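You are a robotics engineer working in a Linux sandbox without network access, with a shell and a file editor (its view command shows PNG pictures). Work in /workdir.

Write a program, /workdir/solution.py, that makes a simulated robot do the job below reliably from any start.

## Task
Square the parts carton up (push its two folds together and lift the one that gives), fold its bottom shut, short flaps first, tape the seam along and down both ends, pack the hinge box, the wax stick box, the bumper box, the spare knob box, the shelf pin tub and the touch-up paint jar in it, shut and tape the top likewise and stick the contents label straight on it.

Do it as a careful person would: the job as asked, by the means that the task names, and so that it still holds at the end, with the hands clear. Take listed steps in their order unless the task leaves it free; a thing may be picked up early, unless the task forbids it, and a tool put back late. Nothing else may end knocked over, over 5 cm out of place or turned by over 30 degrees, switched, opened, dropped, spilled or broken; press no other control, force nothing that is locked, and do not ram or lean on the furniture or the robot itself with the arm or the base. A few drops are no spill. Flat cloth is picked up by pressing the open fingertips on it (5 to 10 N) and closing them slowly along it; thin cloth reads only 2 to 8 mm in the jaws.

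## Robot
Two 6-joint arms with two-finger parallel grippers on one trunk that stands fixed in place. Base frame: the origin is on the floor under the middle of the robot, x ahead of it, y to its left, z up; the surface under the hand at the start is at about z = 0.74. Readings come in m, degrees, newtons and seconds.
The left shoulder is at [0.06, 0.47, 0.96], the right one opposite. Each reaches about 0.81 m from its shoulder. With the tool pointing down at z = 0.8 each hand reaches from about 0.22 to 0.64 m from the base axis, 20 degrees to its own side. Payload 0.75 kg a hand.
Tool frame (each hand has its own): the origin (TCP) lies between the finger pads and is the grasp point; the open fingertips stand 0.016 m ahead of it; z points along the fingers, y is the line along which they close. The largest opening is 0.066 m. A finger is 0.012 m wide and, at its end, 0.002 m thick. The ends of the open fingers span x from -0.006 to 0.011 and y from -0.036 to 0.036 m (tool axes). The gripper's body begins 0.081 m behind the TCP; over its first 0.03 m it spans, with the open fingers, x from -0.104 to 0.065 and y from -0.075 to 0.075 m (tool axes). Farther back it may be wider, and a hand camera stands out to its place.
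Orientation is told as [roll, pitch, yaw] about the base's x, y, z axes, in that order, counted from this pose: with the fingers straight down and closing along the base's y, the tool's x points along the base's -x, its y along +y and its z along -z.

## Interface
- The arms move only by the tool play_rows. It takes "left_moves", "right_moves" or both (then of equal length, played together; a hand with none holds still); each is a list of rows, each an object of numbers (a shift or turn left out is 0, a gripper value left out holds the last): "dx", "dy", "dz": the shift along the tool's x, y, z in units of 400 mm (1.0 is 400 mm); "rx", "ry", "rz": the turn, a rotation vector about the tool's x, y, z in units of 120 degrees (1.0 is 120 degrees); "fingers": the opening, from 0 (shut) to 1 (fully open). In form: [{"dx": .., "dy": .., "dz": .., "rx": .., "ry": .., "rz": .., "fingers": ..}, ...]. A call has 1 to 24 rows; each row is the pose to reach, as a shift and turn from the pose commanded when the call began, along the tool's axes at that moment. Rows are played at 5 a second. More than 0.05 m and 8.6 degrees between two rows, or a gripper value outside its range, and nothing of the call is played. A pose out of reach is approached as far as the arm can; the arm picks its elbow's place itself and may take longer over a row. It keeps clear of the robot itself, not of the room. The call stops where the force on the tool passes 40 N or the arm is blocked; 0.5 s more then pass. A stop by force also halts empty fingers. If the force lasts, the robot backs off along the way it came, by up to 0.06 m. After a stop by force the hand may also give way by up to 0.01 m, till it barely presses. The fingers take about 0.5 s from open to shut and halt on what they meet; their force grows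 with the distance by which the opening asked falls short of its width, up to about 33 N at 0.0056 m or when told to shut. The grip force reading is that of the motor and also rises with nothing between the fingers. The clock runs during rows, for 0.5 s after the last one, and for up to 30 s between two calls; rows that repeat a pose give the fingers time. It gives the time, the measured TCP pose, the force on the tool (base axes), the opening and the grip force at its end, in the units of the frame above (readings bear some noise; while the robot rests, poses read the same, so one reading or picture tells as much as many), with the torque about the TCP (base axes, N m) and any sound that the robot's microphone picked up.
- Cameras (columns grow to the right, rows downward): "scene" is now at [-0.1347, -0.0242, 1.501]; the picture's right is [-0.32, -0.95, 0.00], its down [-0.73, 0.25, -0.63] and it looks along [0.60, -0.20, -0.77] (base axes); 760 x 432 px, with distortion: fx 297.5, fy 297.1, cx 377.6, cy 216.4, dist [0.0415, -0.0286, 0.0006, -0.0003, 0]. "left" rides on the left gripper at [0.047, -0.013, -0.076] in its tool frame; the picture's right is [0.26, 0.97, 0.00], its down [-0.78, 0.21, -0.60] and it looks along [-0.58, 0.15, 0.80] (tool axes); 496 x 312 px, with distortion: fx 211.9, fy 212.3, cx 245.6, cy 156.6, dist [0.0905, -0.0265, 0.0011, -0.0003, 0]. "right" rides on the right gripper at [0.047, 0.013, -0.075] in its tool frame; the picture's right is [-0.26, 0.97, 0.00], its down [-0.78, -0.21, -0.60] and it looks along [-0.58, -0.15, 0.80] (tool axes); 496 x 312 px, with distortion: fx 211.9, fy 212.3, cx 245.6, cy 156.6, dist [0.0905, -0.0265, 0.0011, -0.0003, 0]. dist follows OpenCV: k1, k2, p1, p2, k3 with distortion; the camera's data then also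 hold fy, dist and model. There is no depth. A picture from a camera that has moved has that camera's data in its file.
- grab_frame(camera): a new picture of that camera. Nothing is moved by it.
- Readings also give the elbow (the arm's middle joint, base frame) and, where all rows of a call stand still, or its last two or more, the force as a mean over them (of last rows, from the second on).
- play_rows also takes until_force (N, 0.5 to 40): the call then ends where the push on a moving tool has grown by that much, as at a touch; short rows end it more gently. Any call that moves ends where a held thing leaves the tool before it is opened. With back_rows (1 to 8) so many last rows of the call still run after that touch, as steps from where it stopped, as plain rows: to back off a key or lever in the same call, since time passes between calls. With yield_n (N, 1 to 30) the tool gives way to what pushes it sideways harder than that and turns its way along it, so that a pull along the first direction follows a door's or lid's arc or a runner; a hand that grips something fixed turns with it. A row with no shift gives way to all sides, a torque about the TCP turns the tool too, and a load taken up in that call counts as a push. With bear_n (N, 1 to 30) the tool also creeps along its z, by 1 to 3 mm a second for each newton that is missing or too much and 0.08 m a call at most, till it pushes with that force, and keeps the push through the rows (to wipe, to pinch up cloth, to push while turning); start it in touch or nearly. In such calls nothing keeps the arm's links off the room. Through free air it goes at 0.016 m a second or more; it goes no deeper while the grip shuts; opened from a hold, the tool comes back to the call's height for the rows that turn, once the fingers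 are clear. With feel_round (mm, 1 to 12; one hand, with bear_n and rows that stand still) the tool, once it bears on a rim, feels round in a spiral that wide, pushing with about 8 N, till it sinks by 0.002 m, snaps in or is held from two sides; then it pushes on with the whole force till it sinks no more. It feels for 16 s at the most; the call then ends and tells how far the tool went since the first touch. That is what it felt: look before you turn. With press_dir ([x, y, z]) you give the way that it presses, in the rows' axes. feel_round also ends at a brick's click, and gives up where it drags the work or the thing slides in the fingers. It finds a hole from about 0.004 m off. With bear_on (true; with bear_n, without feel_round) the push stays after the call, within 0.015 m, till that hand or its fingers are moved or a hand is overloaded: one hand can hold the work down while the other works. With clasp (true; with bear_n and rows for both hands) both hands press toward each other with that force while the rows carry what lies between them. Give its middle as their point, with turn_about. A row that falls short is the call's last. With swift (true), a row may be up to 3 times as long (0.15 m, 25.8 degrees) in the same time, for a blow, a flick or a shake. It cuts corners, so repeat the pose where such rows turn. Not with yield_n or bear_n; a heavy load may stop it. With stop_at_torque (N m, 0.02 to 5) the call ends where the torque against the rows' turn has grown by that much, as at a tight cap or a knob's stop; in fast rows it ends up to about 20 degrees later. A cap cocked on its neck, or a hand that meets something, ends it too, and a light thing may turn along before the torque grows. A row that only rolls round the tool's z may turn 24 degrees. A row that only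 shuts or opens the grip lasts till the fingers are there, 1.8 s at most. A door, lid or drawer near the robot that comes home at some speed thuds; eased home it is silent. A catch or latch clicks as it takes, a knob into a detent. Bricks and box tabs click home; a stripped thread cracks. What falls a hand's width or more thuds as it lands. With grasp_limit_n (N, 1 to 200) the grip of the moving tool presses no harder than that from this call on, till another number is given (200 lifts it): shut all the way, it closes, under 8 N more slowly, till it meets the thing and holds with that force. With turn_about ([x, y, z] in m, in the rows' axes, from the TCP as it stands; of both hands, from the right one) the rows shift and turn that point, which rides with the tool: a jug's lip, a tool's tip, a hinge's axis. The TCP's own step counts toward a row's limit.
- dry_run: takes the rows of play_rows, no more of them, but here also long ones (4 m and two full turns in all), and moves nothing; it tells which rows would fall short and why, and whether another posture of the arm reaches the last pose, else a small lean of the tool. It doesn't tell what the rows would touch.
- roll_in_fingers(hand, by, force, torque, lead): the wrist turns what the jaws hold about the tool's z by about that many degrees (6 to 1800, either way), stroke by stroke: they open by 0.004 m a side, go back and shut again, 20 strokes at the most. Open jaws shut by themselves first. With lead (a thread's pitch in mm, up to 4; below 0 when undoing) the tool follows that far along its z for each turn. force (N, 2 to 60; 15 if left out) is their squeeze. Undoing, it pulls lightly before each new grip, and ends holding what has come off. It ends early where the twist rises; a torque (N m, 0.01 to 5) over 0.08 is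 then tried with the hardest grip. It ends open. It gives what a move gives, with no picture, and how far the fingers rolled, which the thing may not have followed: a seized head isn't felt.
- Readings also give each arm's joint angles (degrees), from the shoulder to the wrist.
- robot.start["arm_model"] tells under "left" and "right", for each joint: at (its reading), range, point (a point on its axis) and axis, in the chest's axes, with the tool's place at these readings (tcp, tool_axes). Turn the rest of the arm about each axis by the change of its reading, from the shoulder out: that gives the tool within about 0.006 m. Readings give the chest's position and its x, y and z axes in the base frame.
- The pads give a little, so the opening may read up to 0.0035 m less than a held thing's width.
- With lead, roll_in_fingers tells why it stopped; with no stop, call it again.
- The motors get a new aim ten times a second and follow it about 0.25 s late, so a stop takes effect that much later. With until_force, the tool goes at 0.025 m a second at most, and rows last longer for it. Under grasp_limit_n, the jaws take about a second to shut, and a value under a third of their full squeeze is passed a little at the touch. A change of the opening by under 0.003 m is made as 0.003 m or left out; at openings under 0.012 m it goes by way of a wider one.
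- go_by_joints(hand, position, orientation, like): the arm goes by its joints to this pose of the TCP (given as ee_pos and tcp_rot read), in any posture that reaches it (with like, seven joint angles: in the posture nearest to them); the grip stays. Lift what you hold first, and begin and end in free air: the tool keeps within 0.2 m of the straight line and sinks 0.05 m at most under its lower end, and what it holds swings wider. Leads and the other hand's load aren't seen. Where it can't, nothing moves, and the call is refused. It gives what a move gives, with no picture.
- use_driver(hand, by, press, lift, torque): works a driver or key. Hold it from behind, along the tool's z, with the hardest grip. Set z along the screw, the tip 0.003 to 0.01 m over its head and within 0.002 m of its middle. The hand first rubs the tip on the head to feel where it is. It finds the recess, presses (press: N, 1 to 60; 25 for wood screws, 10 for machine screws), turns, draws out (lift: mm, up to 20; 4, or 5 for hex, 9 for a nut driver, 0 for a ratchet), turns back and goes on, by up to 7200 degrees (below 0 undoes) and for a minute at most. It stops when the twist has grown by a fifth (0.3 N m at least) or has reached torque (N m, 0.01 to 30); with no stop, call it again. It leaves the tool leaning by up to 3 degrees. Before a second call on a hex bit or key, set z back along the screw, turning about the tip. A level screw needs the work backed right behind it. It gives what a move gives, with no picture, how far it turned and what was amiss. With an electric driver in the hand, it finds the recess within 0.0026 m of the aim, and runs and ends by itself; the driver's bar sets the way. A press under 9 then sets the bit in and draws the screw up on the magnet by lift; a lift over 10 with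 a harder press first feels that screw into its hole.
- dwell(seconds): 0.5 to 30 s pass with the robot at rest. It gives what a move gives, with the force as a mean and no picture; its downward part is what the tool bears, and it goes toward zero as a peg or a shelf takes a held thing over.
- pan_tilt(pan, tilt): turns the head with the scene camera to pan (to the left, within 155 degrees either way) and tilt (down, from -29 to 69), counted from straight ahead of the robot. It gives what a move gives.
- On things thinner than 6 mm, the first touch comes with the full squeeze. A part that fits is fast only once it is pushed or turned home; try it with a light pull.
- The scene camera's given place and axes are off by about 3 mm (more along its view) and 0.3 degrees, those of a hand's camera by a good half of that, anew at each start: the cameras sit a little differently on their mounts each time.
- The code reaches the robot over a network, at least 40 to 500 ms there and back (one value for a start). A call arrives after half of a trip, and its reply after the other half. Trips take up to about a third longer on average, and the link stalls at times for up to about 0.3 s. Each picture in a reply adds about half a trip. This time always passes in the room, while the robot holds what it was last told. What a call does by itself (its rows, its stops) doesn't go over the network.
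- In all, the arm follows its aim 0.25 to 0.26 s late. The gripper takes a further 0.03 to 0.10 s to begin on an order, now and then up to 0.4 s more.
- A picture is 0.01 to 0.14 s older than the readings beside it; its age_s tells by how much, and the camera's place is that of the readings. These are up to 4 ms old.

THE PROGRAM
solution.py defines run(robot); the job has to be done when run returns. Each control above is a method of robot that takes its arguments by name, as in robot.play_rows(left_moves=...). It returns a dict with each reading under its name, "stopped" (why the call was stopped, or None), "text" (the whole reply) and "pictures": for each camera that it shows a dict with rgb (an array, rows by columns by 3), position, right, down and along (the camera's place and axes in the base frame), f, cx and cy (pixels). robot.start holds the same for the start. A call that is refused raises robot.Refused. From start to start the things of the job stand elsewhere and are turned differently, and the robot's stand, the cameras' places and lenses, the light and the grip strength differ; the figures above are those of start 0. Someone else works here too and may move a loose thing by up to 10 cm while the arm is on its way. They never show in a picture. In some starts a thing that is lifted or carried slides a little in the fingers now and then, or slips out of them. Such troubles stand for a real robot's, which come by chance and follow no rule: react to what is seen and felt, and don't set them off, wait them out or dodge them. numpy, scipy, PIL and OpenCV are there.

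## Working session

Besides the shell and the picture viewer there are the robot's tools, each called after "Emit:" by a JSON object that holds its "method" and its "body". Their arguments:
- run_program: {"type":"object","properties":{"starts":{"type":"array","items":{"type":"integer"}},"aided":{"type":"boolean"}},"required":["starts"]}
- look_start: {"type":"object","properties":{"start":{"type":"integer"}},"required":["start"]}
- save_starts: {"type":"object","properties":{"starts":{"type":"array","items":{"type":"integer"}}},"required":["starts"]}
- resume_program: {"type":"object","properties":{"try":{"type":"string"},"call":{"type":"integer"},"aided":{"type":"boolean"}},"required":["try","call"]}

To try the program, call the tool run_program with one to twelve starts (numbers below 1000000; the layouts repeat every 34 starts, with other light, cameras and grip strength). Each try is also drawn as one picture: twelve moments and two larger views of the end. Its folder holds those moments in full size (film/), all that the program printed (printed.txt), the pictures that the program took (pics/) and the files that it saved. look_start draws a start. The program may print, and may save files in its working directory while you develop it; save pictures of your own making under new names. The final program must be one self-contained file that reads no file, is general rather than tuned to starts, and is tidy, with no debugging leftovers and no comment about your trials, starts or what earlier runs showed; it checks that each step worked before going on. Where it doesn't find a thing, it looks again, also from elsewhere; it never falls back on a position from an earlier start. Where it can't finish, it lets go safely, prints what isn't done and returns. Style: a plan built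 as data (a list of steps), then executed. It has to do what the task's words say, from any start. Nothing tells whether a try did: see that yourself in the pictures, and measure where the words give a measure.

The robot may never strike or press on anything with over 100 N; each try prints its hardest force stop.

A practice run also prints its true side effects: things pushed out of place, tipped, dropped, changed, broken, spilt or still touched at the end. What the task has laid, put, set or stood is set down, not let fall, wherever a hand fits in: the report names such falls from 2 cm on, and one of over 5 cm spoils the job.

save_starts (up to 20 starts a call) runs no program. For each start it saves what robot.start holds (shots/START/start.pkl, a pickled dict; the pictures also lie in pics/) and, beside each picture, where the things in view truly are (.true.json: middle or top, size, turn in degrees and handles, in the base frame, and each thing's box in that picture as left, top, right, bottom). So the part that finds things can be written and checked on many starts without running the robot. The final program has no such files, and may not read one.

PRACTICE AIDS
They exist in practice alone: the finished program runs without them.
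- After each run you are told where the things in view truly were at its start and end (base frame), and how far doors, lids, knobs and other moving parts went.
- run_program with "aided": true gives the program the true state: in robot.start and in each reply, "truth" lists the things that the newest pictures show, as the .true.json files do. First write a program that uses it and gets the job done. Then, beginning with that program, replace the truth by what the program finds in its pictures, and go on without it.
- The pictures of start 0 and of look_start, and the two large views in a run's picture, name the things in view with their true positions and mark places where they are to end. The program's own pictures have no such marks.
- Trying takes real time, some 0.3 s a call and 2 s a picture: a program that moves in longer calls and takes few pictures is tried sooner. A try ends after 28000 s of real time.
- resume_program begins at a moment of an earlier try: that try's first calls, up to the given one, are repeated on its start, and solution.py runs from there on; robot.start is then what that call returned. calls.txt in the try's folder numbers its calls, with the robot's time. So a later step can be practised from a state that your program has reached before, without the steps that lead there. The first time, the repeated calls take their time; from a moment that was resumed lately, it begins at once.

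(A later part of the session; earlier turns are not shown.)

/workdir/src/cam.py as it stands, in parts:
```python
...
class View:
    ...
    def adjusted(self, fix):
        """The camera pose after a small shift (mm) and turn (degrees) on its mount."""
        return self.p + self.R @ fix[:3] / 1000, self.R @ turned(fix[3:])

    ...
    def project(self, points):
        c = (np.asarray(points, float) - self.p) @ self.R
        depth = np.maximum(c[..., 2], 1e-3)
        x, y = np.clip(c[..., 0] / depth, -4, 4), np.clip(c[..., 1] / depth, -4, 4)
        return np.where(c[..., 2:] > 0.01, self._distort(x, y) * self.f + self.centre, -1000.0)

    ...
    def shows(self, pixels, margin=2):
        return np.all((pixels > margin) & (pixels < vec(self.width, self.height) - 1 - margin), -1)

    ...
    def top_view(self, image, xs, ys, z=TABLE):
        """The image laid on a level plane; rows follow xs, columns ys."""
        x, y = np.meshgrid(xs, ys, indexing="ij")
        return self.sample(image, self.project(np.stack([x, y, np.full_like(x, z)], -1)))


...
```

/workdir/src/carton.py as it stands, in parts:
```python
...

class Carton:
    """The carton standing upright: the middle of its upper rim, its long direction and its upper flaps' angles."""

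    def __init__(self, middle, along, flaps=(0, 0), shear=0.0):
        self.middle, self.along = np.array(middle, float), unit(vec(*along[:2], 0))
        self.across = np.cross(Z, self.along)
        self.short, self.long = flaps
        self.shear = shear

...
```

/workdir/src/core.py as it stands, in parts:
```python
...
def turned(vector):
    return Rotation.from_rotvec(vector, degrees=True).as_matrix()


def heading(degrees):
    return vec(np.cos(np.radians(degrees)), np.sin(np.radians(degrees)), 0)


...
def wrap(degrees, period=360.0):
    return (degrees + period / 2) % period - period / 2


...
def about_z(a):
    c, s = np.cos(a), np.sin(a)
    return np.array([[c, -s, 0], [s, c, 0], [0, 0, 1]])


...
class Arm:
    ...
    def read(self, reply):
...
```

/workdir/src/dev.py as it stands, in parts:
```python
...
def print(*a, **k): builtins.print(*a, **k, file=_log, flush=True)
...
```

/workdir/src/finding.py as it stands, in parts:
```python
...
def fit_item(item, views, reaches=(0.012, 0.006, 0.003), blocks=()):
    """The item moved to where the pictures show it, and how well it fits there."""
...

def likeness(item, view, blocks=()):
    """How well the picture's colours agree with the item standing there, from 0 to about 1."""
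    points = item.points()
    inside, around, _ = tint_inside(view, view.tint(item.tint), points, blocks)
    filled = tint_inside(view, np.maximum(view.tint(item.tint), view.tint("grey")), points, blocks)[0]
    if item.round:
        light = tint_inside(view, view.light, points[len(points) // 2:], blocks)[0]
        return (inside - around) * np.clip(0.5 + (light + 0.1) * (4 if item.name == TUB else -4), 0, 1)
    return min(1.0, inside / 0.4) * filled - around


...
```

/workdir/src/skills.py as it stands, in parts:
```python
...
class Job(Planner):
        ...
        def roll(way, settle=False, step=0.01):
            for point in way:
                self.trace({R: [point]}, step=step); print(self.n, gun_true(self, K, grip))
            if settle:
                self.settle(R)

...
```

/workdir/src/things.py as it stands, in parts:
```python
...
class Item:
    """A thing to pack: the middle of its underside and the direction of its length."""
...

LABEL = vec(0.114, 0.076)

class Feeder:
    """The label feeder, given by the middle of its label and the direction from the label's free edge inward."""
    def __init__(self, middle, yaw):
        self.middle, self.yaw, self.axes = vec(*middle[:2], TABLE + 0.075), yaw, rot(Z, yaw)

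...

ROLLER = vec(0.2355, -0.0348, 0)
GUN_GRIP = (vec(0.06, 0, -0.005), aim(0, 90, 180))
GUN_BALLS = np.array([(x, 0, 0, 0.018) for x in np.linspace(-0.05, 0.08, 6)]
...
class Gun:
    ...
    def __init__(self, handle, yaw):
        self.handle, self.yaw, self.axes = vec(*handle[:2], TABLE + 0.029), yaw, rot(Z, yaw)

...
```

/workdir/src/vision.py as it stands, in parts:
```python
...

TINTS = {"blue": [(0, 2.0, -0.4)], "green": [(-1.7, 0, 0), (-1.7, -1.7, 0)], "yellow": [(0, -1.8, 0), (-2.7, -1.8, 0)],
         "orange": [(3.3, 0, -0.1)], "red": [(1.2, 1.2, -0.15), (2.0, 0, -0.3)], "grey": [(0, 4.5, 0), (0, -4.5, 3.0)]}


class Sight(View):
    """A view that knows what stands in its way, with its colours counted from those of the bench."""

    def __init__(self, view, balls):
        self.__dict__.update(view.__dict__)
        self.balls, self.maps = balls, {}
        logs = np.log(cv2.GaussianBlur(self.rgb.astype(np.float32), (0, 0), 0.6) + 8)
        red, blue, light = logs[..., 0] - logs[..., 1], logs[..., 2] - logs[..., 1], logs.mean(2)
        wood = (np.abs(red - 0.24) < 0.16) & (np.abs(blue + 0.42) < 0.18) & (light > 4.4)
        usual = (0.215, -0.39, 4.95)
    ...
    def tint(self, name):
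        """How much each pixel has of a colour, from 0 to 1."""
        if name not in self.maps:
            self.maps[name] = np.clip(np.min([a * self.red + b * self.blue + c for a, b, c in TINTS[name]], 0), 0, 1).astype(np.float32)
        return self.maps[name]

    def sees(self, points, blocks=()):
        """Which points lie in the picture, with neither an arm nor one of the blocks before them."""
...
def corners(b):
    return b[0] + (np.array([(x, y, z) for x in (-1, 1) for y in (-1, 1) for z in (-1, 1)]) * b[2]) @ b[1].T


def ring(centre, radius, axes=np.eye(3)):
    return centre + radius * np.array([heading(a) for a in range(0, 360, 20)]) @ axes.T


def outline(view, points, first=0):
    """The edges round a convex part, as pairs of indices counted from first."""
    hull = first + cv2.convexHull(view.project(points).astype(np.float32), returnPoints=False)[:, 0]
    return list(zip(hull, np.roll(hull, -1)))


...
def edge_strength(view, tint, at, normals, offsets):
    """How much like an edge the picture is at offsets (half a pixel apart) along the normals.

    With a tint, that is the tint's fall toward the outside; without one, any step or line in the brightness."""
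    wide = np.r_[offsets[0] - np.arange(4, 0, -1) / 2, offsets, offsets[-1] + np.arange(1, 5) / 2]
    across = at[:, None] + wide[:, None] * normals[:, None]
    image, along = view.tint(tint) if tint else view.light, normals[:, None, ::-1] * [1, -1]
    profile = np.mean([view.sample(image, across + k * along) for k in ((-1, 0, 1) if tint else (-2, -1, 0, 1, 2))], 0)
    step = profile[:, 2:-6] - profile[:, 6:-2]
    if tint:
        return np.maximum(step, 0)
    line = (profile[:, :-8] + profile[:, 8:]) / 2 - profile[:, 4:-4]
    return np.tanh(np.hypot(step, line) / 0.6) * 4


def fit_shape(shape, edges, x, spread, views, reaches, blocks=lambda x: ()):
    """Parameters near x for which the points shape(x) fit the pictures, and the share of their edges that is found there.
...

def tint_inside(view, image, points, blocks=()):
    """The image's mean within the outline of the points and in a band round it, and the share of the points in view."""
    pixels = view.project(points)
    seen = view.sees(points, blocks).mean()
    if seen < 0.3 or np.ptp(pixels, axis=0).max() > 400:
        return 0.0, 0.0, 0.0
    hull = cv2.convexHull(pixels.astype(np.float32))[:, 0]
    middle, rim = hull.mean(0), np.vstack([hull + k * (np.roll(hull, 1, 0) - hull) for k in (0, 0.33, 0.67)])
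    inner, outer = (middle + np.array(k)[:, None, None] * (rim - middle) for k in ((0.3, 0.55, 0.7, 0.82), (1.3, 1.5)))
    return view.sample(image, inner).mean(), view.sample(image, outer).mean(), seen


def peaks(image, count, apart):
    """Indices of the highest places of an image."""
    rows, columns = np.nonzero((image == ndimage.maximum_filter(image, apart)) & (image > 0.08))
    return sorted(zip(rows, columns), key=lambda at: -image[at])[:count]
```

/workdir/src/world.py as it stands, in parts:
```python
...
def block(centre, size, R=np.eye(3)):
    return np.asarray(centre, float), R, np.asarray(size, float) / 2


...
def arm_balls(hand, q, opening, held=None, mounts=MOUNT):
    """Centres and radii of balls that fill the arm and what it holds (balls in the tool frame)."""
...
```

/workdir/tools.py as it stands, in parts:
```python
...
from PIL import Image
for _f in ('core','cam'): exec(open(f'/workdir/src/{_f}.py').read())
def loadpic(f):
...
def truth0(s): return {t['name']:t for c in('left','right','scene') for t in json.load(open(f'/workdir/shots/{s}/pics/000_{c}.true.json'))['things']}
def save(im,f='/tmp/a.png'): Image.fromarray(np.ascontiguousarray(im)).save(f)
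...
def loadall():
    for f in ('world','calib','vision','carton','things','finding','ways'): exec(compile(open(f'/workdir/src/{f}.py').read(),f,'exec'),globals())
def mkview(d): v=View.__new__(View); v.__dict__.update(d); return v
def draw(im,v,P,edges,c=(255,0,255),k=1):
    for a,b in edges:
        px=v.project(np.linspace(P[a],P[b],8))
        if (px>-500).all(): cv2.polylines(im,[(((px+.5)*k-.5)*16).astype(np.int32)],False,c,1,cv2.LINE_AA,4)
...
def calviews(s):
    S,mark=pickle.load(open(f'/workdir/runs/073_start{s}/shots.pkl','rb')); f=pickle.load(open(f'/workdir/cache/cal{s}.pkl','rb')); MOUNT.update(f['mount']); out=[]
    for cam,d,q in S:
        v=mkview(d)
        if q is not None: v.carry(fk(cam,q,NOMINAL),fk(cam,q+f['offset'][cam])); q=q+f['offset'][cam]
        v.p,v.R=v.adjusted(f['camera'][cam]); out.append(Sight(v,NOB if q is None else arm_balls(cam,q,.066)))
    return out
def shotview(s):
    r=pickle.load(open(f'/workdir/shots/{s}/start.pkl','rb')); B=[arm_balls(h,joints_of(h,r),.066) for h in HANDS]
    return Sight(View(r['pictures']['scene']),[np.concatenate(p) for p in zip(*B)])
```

View /tmp/a.png

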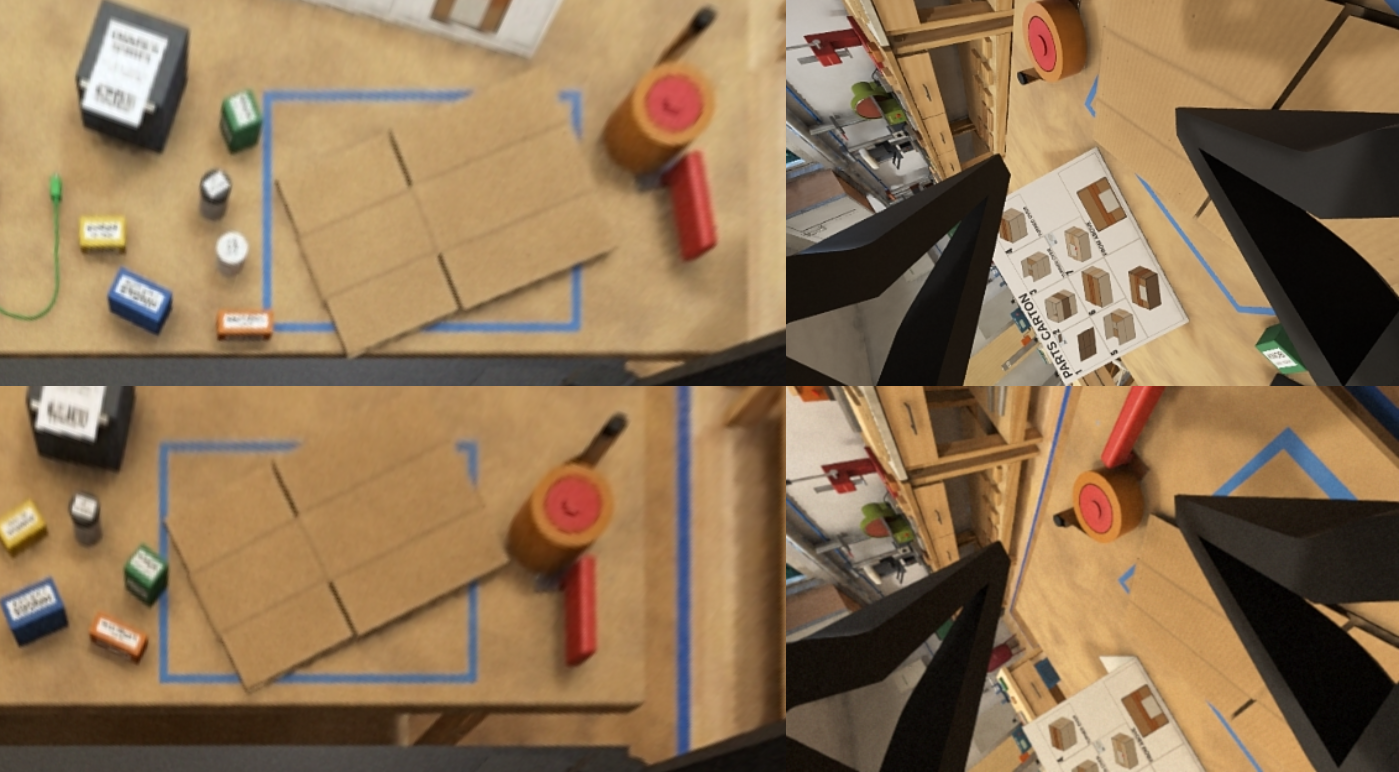

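```bash
cd /workdir; cat >> tools.py <<'E'
def sub(f,*pairs):
    f='/workdir/src/'+f+'.py'; s=open(f).read()
    for a,b in pairs:
        assert s.count(a)==1,(f,a,s.count(a)); s=s.replace(a,b)
    open(f,'w').write(s)
def cut(f,a,b,new):
    f='/workdir/src/'+f+'.py'; s=open(f).read(); i=s.index(a); j=s.index(b,i+1) if b else len(s); open(f,'w').write(s[:i]+new+s[j:])
E
cat > ed.sh <<'E'
#!/bin/bash
cd /workdir; (echo "exec(open('/workdir/tools.py').read().split('class Plot')[0].split('for _f')[0]); exec('def sub'+open('/workdir/tools.py').read().split('def sub')[1].split('#END')[0])"; cat) | python3 -
E
echo "#END" >> tools.py; chmod +x ed.sh; ./ed.sh <<'E'
sub('vision',
('''TINTS = {"blue": [(0, 2.0, -0.4)], "green": [(-1.7, 0, 0), (-1.7, -1.7, 0)], "yellow": [(0, -1.8, 0), (-2.7, -1.8, 0)],
         "orange": [(3.3, 0, -0.1)], "red": [(1.2, 1.2, -0.15), (2.0, 0, -0.3)], "grey": [(0, 4.5, 0), (0, -4.5, 3.0)]}
''','''# A tint is the least of some sums of a pixel's redness, blueness and lightness, counted from those of the bench, and one.
TINTS = {"blue": [(0, 2.0, 0, -0.4)], "green": [(-1.7, 0, 0, 0), (-1.7, -1.7, 0, 0)], "yellow": [(0, -1.8, 0, 0), (-2.7, -1.8, 0, 0)],
         "orange": [(3.3, 0, 0, -0.1)], "red": [(1.1, 1.1, 0, -0.15), (2.0, 0, 0, -0.3)], "grey": [(0, 4.5, 0, 0), (0, -4.5, 0, 3.0)],
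         "white": [(0, 4.5, 0, 0), (0, -4.5, 0, 3.0), (0, 0, 1.0, 0.7)], "wood": [(4, 0, 0, 1.3), (-4, 0, 0, 1.4), (0, 4, 0, 1.6), (0, -6, 0, 1.4)]}
'''),
('''            self.maps[name] = np.clip(np.min([a * self.red + b * self.blue + c for a, b, c in TINTS[name]], 0), 0, 1).astype(np.float32)
''','''            sums = [a * self.red + b * self.blue + c * self.light + d for a, b, c, d in TINTS[name]]
            self.maps[name] = np.clip(np.min(sums, 0), 0, 1).astype(np.float32)
'''),
('"""A view that knows what stands in its way, with its colours counted from those of the bench."""','"""A view that knows its colours and where the arms stand in its way."""'),
('''    With a tint, that is the tint's fall toward the outside; without one, any step or line in the brightness."""''',
 '''    For a tint that is its fall toward the outside, for "line" a dark line, for "any" a step or line in the brightness."""'''),
("image, along = view.tint(tint) if tint else view.light,","image, along = view.tint(tint) if tint in TINTS else view.light,"),
("((-1, 0, 1) if tint else","((-1, 0, 1) if tint in TINTS else"),
("    if tint:\n","    if tint in TINTS:\n"),
("    return np.tanh(np.hypot(step, line) / 0.6) * 4","    return 4 * np.tanh((np.hypot(step, line) if tint == \"any\" else 1.5 * np.maximum(line, 0)) / 0.6)"))
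cut('vision','def tint_inside','def peaks','''def in_and_around(view, points):
    """Pixels within the outline of the points, and in a band round it."""
    hull = cv2.convexHull(view.project(points).astype(np.float32))[:, 0]
    middle, rim = hull.mean(0), np.vstack([hull + k * (np.roll(hull, 1, 0) - hull) for k in (0, 0.33, 0.67)])
    return (middle + np.array(k)[:, None, None] * (rim - middle) for k in ((0.3, 0.55, 0.7, 0.82), (1.3, 1.5)))


def match(top, xs, ys, plus, minus, yaws):
    """Place, yaw and score at which a top view is highest at the points plus and lowest at the points minus."""
    step, best = xs[1] - xs[0], []
    points = np.vstack([plus, minus])
    weights = np.r_[np.full(len(plus), 1 / len(plus)), np.full(len(minus), -1 / len(minus))]
    half = int(np.linalg.norm(points[:, :2], axis=1).max() / step) + 2
    for yaw in yaws:
        template = np.zeros((2 * half + 1,) * 2, np.float32)
        np.add.at(template, tuple(np.round((points @ rot(Z, yaw).T)[:, :2] / step).astype(int).T + half), weights)
        score = cv2.filter2D(top, -1, template, borderType=cv2.BORDER_CONSTANT)
        i, j = np.unravel_index(score.argmax(), score.shape)
        best.append((float(score[i, j]), xs[i], ys[j], yaw))
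    return vec(*max(best)[1:]), max(best)[0]


def grid(low, high, step):
    return np.arange(low[0], high[0], step), np.arange(low[1], high[1], step)


def border(size, count=16):
    """Points round a level rectangle."""
    ends = corners(block(np.zeros(3), (*size, 0)))[[0, 2, 6, 4]]
    return np.vstack([np.linspace(a, b, count, endpoint=False) for a, b in zip(ends, np.roll(ends, 1, 0))])


''')
cut('finding','def likeness',None,'''def likeness(item, view):
    """How well the picture's colours agree with the item standing there, from 0 to about 1."""
    inner, outer = in_and_around(view, item.points())
    own, around = (view.sample(view.tint(item.tint), pixels) for pixels in (inner, outer))
    if item.round:
        pale = np.clip(0.5 + 5 * (view.sample(view.light, inner)[2:].mean() + 0.25), 0, 1)
        return (own.mean() - around.mean()) * (pale if item.name == TUB else 1 - pale)
    filled = np.maximum(own, view.sample(view.tint("grey"), inner)).mean()
    return min(1.0, own.mean() / 0.3) * filled - around.mean()


def find_item(name, view, low, high, level=TABLE, blocks=()):
    """The likeliest place of an item between two corners of the bench, and how sure that is."""
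    sample = Item(name, np.zeros(3), 0)
    xs, ys = grid(low, high, 0.004)
    top = view.top_view(view.tint(sample.tint), xs, ys, level + sample.size[2] / 2)
    blobs = cv2.GaussianBlur(top, (0, 0), 3.5) - 0.8 * cv2.GaussianBlur(top, (0, 0), 9)
    options = [(0.0, sample)]
    for i, j in peaks(blobs, 8, 11):
        item = Item(name, vec(xs[i], ys[j], level), 0)
        if not view.sees(item.points(), blocks).any():
            continue
        for step, turns in ((0.013, range(0, 180, 22)), (0.007, range(0, 180, 22)), (0.004, (-11, 0, 11))):
            item = max((Item(name, item.foot + vec(dx, dy, 0), item.yaw + turn) for turn in ([0] if item.round else turns)
                        for dx in (-step, 0, step) for dy in (-step, 0, step)), key=lambda guess: likeness(guess, view))
        for turn in (0, 90) if name == KNOB else (0,):
            fitted, share = fit_item(Item(name, item.foot, item.yaw + turn), [view], blocks=blocks)
            options.append((share * likeness(fitted, view), fitted))
    return max(options, key=lambda option: option[0])[::-1]


def level_shape(points):
    """The function that places points by x, y and yaw."""
    return lambda x: vec(x[0], x[1], 0) + points @ about_z(np.radians(x[2])).T


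LEVEL_SPREAD = vec(0.02, 0.02, 10)


def find_label(view, low, high):
    xs, ys = grid(low, high, 0.003)
    x, score = match(view.top_view(view.tint("white"), xs, ys, LABEL_LEVEL), xs, ys, border(LABEL - 0.01), border(LABEL + 0.016), range(-44, 45, 4))
    return Feeder(x, x[2]), score


def fit_label(feeder, views):
    sheet = level_shape(border(LABEL, 1) + LABEL_LEVEL * Z)
    x, share = fit_shape(sheet, lambda view, points: [("white", outline(view, points))], [*feeder.middle[:2], feeder.yaw],
                         LEVEL_SPREAD, views, (0.008, 0.004, 0.002))
    return Feeder(x, x[2]), share


def find_gun(view, low, high):
    xs, ys = grid(low, high, 0.003)
    plus = np.vstack([ring(HUB, 0.025), border((0.11, 0.006), 5) + 0.005 * X])
    minus = np.vstack([ring(HUB, 0.048), border((0.15, 0.075), 5)])
    x, score = match(view.top_view(view.tint("red"), xs, ys, GUN_LEVEL + 0.02), xs, ys, plus, minus, range(-60, 61, 4))
    return Gun(x, x[2]), score


def gun_edges(view, points):
    return [("red", outline(view, points[:18]) + outline(view, points[18:], 18))]


def fit_gun(gun, views):
    x, share = fit_shape(level_shape(GUN_RED + GUN_LEVEL * Z), gun_edges, [*gun.handle[:2], gun.yaw], LEVEL_SPREAD, views,
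                         (0.012, 0.006, 0.003))
    return Gun(x, x[2]), share


def find_flat(view, low, high):
    xs, ys = grid(low, high, 0.002)
    light = view.top_view(view.light, xs, ys, TABLE + 0.011)
    dark = np.clip((cv2.GaussianBlur(light, (0, 0), 4) - light) / 0.1, -0.3, 1) * view.top_view(view.tint("wood"), xs, ys, TABLE + 0.011)
    lines = np.vstack([np.linspace(a, b, 30) for a, b in FLAT_LINES.reshape(-1, 2, 3)])
    beside = np.vstack([lines + 0.011 * heading(a) for a in (45, 135, 225, 315)])
    x, score = match(cv2.GaussianBlur(dark, (0, 0), 1), xs, ys, lines, beside, np.arange(-135, -44, 1.5))
    return Flat(x, x[2]), score


def fit_flat(flat, views):
    pairs = [(k, k + 1) for k in range(0, len(FLAT_LINES), 2)]
    x, share = fit_shape(level_shape(FLAT_LINES), lambda view, points: [("line", pairs)], [*flat.middle[:2], flat.yaw],
                         LEVEL_SPREAD, views, (0.008, 0.004, 0.002))
    return Flat(x, x[2]), share
''')
sub('things',("LABEL = vec(0.114, 0.076)","LABEL, LABEL_LEVEL = vec(0.114, 0.076), TABLE + 0.075"),("vec(*middle[:2], TABLE + 0.075)","vec(*middle[:2], LABEL_LEVEL)"),
("ROLLER = vec(0.2355, -0.0348, 0)\n","""ROLLER, HUB, GUN_LEVEL = vec(0.2355, -0.0348, 0), vec(0.1326, 0.0264, 0.025), TABLE + 0.029
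GUN_RED = np.vstack([ring(HUB, 0.037), corners(block((0.008, 0, 0), (0.137, 0.02, 0.034)))])
"""),("vec(*handle[:2], TABLE + 0.029)","vec(*handle[:2], GUN_LEVEL)"))
sub('carton',('''class Carton:''','''# The dark lines on the flat carton: the slots between its flaps, its creases and the edges that face the robot.
FLAT_LINES = np.array([(x, y, TABLE + z) for x, y, z in (
    (-0.035, 0.052, 0.011), (-0.035, 0.128, 0.011), (-0.035, -0.052, 0.011), (-0.035, -0.128, 0.011),
    (-0.2, 0.047, 0.008), (-0.04, 0.047, 0.012), (-0.2, -0.047, 0.008), (-0.04, -0.047, 0.012),
    (-0.03, 0.051, 0.013), (0.2, 0.051, 0.013), (-0.03, -0.051, 0.013), (0.2, -0.051, 0.013),
    (-0.2, -0.134, 0.005), (0.2, -0.136, 0.007), (-0.206, -0.13, 0.004), (-0.206, 0.13, 0.004))])


class Flat:
    """The carton lying flat: its middle and the direction from its left fold to its right one."""

    def __init__(self, middle, yaw):
        self.middle, self.yaw, self.along = vec(*middle[:2], TABLE), yaw, heading(yaw)

    def at(self, along, across=0.0, up=0.0):
        return self.middle + rot(Z, self.yaw) @ vec(along, across, up)

    def blocks(self):
        return [block(self.at(0, 0, 0.007), (LENGTH + WIDTH, 0.272, 0.014), rot(Z, self.yaw))]


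class Carton:'''))
E
cat > /tmp/w/v5.py <<'E'
exec(open('/workdir/tools.py').read()); loadall(); import time
def flat_true(s):
    T=truth0(s)
    for n,o in (('parts carton',(-.085,0)),('parts carton left wall',(-.12,0)),('parts carton front bottom flap',(-.085,-.094)),('parts carton back wall',(.085,0))):
        if n in T:
            t=T[n]; yaw=T['parts carton inside']['yaw'] if 'parts carton inside' in T else T['parts carton']['yaw']
            return np.array(t['centre'])-rot(Z,yaw)@vec(*o,0),yaw
for s in range(20):
    MOUNT.update(NOMINAL); v=calviews(s)[0] if s in(0,2,9,18) else shotview(s); T=truth0(s); t0=time.time(); o=f'{s:2d} '
    F,sc=find_label(v,(.35,-.35),(.8,.35)); F,sh=fit_label(F,[v]); t=T['contents label']; o+=f"lab {((F.middle-t['centre'])[:2]*1000).round()} {F.yaw-t['yaw']-90:.0f} {sc:.2f} {sh:.2f} | "
    G,sc=find_gun(v,(.2,-1.0),(.8,-.45)); G,sh=fit_gun(G,[v]); o+=f"gun {G.handle[:2].round(3)} {G.yaw:.0f} {sc:.2f} {sh:.2f} | "
    F,sc=find_flat(v,(.15,-.8),(.8,.1)); F,sh=fit_flat(F,[v]); c,yaw=flat_true(s); o+=f"flat {((F.middle-c)[:2]*1000).round()} {F.yaw-yaw:.1f} {sc:.2f} {sh:.2f} |"
    for n in ITEMS:
        t=T[n]; it,sc=find_item(n,v,(.22,-.25),(.7,.7)); o+=f" {np.linalg.norm(it.foot[:2]-t['centre'][:2])*1000:.0f}/{0 if it.round else wrap(it.yaw-t['yaw'],180):.0f}/{sc:.1f}"
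    print(o,f'{time.time()-t0:.0f}s')
E
python3 /tmp/w/v5.py
```

```text
 0 lab [-2.  1.] 0 0.76 1.00 | gun [ 0.401 -0.71 ] 9 0.93 0.83 | flat [-1. -1.] 0.1 0.48 1.00 | 0/0/1.0 3/-1/0.7 2/0/0.7 1/-1/0.8 2/0/0.8 0/0/0.6 4s
 1 lab [5. 5.] 0 0.71 1.00 | gun [ 0.381 -0.701] -1 0.90 0.60 | flat [6. 3.] 0.1 0.45 0.99 | 8/2/0.9 10/-2/0.3 13/0/0.5 11/-4/0.8 12/0/0.6 14/0/0.4 4s
 2 lab [-1.  0.] 0 0.69 0.96 | gun [ 0.405 -0.745] 8 0.88 0.81 | flat [ 1. -0.] 0.2 0.50 0.97 | 2/0/0.9 4/2/0.5 5/-1/0.4 7/-12/0.6 5/0/0.9 2/0/0.4 5s
 3 lab [-7. -2.] -1 0.57 0.92 | gun [ 0.503 -0.668] 8 0.92 0.88 | flat [-3. -0.] 0.1 0.58 0.98 | 1/5/0.8 2/1/0.8 1/-1/0.6 2/6/0.7 2/0/0.8 1/0/0.7 5s
 4 lab [  68. -153.] 1 0.48 0.60 | gun [ 0.403 -0.756] 9 0.93 0.88 | flat [0. 3.] 0.2 0.47 1.00 | 3/0/0.8 5/-0/0.8 5/1/0.6 4/-2/0.8 6/0/0.9 7/0/0.7 7s
 5 lab [-1. -2.] 0 0.82 1.00 | gun [ 0.481 -0.66 ] -1 0.85 0.92 | flat [ 1. -1.] -0.0 0.50 0.99 | 5/3/0.9 3/-1/0.8 575/48/0.1 5/85/0.8 4/0/0.6 5/0/0.6 5s
 6 lab [-4.  1.] -1 0.70 1.00 | gun [ 0.446 -0.683] 1 0.90 0.77 | flat [-8.  2.] -0.6 0.47 1.00 | 2/0/0.9 3/-2/0.5 17/-90/0.2 3/1/0.8 3/0/0.5 6/0/0.8 5s
 7 lab [-10.  -3.] -1 0.46 0.75 | gun [ 0.408 -0.578] -1 0.84 0.82 | flat [-8.  2.] -0.1 0.44 0.98 | 4/-0/0.9 1/1/0.7 3/-1/0.6 1/5/0.7 2/0/0.8 5/0/0.5 4s
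 8 lab [ 148. -138.] 2 0.60 0.50 | gun [ 0.406 -0.695] 25 0.84 0.95 | flat [ 4. -2.] -0.1 0.50 1.00 | 4/1/0.9 7/-1/0.4 7/-1/0.7 7/4/0.9 106/0/0.8 7/0/0.2 4s
 9 lab [-2. -3.] 0 0.71 0.96 | gun [ 0.38  -0.592] -0 0.84 0.93 | flat [ 1. -3.] 0.2 0.48 1.00 | 3/0/0.9 3/-1/0.6 3/2/0.6 3/16/0.6 2/0/0.9 4/0/0.5 3s
10 lab [ 123. -148.] 19 0.47 0.33 | gun [ 0.392 -0.668] 20 0.89 0.71 | flat [-3.  7.] -0.2 0.51 0.99 | 8/1/0.9 7/0/0.8 478/36/0.1 8/-5/0.8 9/0/0.7 4/0/0.6 4s
11 lab [ 108. -137.] 14 0.47 0.38 | gun [ 0.404 -0.525] -8 0.86 0.61 | flat [-6.  5.] 0.1 0.56 0.98 | 7/-4/0.8 9/0/0.8 6/1/0.7 5/6/0.8 233/0/0.3 7/0/0.8 5s
12 lab [0. 5.] 0 0.82 0.58 | gun [ 0.38  -0.661] 16 0.90 0.84 | flat [2. 3.] -0.1 0.50 0.98 | 4/1/0.9 5/-0/0.7 6/-2/0.5 5/-2/0.9 6/0/0.8 6/0/0.7 4s
13 lab [  17. -311.] 1 0.47 0.37 | gun [ 0.396 -0.718] 10 0.91 0.92 | flat [-5. -6.] 0.0 0.47 1.00 | 7/-4/0.8 6/-1/0.8 6/1/0.2 7/-2/0.9 6/0/0.9 5/0/0.7 5s
14 lab [5. 3.] 0 0.86 0.67 | gun [ 0.489 -0.732] 12 0.90 0.84 | flat [ 8. -3.] 0.2 0.48 1.00 | 8/1/0.9 579/73/0.1 10/-2/0.6 9/-1/0.8 8/0/0.7 11/0/0.7 5s
15 lab [ -0. -16.] -2 0.58 0.82 | gun [ 0.399 -0.61 ] 9 0.88 0.93 | flat [-0.  0.] -0.2 0.42 1.00 | 5/2/0.8 4/-1/0.6 5/-1/0.7 5/5/0.8 7/0/0.9 6/0/0.1 5s
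16 lab [-10. -19.] -17 0.59 0.64 | gun [ 0.4   -0.709] 16 0.83 0.85 | flat [-8. -6.] -0.5 0.50 0.99 | 7/-2/0.9 6/-1/0.7 8/-1/0.5 6/-7/0.9 8/0/0.8 6/0/0.7 5s
17 lab [ 148. -270.] -15 0.60 0.40 | gun [ 0.393 -0.677] -2 0.87 0.86 | flat [2. 2.] -0.2 0.40 0.99 | 4/-0/0.9 5/-3/0.8 8/-2/0.6 7/3/0.8 6/0/0.6 8/0/0.7 5s
18 lab [-0. -1.] -0 0.75 1.00 | gun [ 0.434 -0.79 ] -1 0.89 0.88 | flat [ 1. -2.] 0.5 0.53 0.98 | 1/0/0.9 2/-0/0.7 6/-1/0.6 3/8/0.8 2/0/0.9 3/0/0.4 4s
19 lab [-3.  7.] 0 0.77 1.00 | gun [ 0.415 -0.535] -3 0.88 0.73 | flat [-1.  7.] -0.3 0.41 0.91 | 9/1/0.9 9/-1/0.7 9/3/0.2 7/1/0.6 8/0/0.9 6/0/0.6 4s
```

```bash
cd /workdir; cat > /tmp/w/v6.py <<'E'
exec(open('/workdir/tools.py').read()); loadall(); import time
ims=[]
for s in (0,2,9,18):
    V=calviews(s); G,sc=find_gun(V[0],(.2,-1.0),(.8,-.45)); 
    def shape(x):
        P=np.vstack([ring(vec(.1326,.0264,x[3]),x[4]),corners(block((x[5],x[6],x[7]),x[8:11]))]); return level_shape(P+GUN_LEVEL*Z)(x)
    x0=np.r_[G.handle[:2],G.yaw,.025,.037,.008,0,0,.137,.02,.034]; sp=np.r_[.02,.02,10,[.005]*8]
    if s==0: x0[:3]=.4042,-.7134,10; sp[:3]=1e-5
    x,sh=fit_shape(shape,gun_edges,x0,sp,V[:1]+V[8:],(.012,.006,.003,.002)); print(x,sh)
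    if s==0:
        P=shape(x)
        for v in V[8:]:
            c=v.project(P.mean(0))
            if v.shows(c) and len(ims)<4:
                im=cv2.resize(v.rgb,None,fx=2.5,fy=2.5); draw(im,v,P,gun_edges(v,P)[0][1],k=2.5); c=np.clip(c*2.5-190,0,[1240-380,780-380]).astype(int); ims.append(im[c[1]:c[1]+380,c[0]:c[0]+380])
save(np.hstack(ims))
E
python3 /tmp/w/v6.py
```

```text
[ 0.4042 -0.7134 10.      0.0237  0.036   0.0059  0.0003  0.0017  0.1254  0.0172  0.0312] 0.9393939393939394
[ 0.402  -0.7395  6.0797  0.0255  0.0362  0.006   0.0049  0.0077  0.1322  0.0054  0.0348] 0.7751479289940828
[ 0.3798 -0.5952  1.0035  0.025   0.0357  0.01    0.0055  0.0036  0.1247  0.009   0.032 ] 0.8067226890756303
[ 0.4344 -0.794   0.3692  0.0249  0.0357  0.0087  0.0024  0.003   0.1264  0.016   0.0322] 0.9645390070921985
```

View /tmp/a.png

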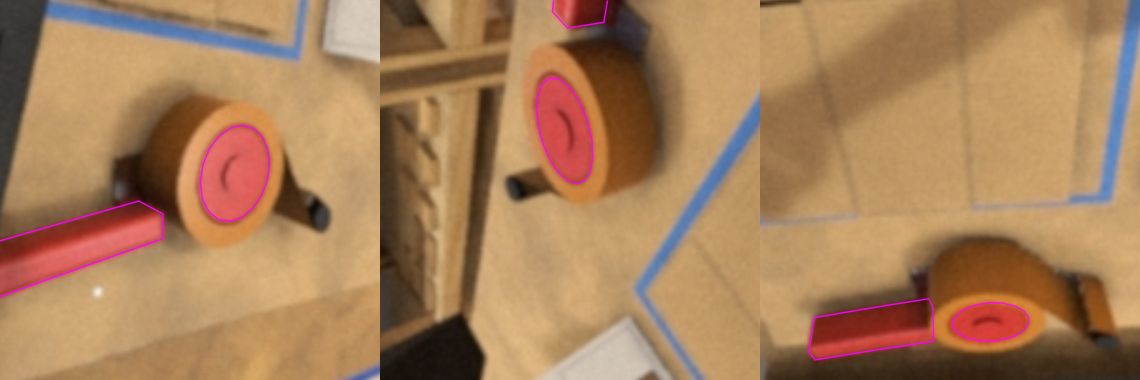

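```bash
cd /workdir; ./ed.sh <<'E'
sub('things',("vec(0.1326, 0.0264, 0.025), TABLE","vec(0.1326, 0.0264, 0.0245), TABLE"),("ring(HUB, 0.037), corners(block((0.008, 0, 0), (0.137, 0.02, 0.034)))","ring(HUB, 0.036), corners(block((0.006, 0, 0.001), (0.126, 0.018, 0.032)))"))
E
cat >> src/finding.py <<'E'


class Clutter:
    """A map of the bench that tells how far each place is from anything that lies there."""

    def __init__(self, views, front):
        self.xs, self.ys = grid((0.15, -0.35), (0.75, 0.85), 0.003)
        x, y = np.meshgrid(self.xs, self.ys, indexing="ij")
        points, bare = np.stack([x, y, np.full_like(x, TABLE + 0.003)], -1), np.zeros(x.shape, bool)
        taken = x < front
        for view in views:
            seen = view.sees(points.reshape(-1, 3)).reshape(x.shape)
            odd = np.max([view.tint(name) for name in ("blue", "green", "yellow", "red", "grey")] + [view.tint("orange") - 0.25], 0)
            odd = view.sample(odd, view.project(points)) > 0.3
            taken, bare = taken | seen & odd, bare | seen & ~odd
        self.free = ndimage.distance_transform_edt(bare & ~taken) * 0.003

    def room(self, points):
        at = (np.asarray(points)[:, :2] - [self.xs[0], self.ys[0]]) / 0.003
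        return float(ndimage.map_coordinates(self.free, at.T, order=1).min())
E
cat >> tools.py <<'E'
def surveyviews(s):
    old=pickle.load(open(f'/workdir/runs/073_start{s}/fit.pkl','rb')); f=pickle.load(open(f'/workdir/cache/cal{s}.pkl','rb')); MOUNT.update(f['mount']); out=[]
    B=[arm_balls(h,ik(h,*REST[h]),.066) for h in HANDS]; B=[np.concatenate(p) for p in zip(*B)]
    for cam,d,q,T in pickle.load(open(f'/workdir/runs/073_start{s}/views.pkl','rb'))[:3]:
        v=mkview(d); fx=old['fix'][cam]; v.R=v.R@turned(fx[3:]).T; v.p=v.p-v.R@fx[:3]/1000; v.p,v.R=v.adjusted(f['camera'][cam]); out.append(Sight(v,B))
    return out,f
E
cat > /tmp/w/v7.py <<'E'
exec(open('/workdir/tools.py').read()); loadall()
rows=[]
for s in (0,2,9,18):
    V,f=surveyviews(s); C=Clutter(V[1:],f['mark'][0]-.19); im=V[2].top_view(V[2].rgb,C.xs,C.ys).copy(); m=im.copy(); m[C.free==0]=(0,0,0); m[C.free>.03]=(255,255,255)
    rows.append(np.hstack([im[::-1,::-1],m[::-1,::-1]]))
save(cv2.resize(np.vstack(rows),None,fx=1.3,fy=1.3))
E
python3 /tmp/w/v7.py
```

```text
(no output)
```

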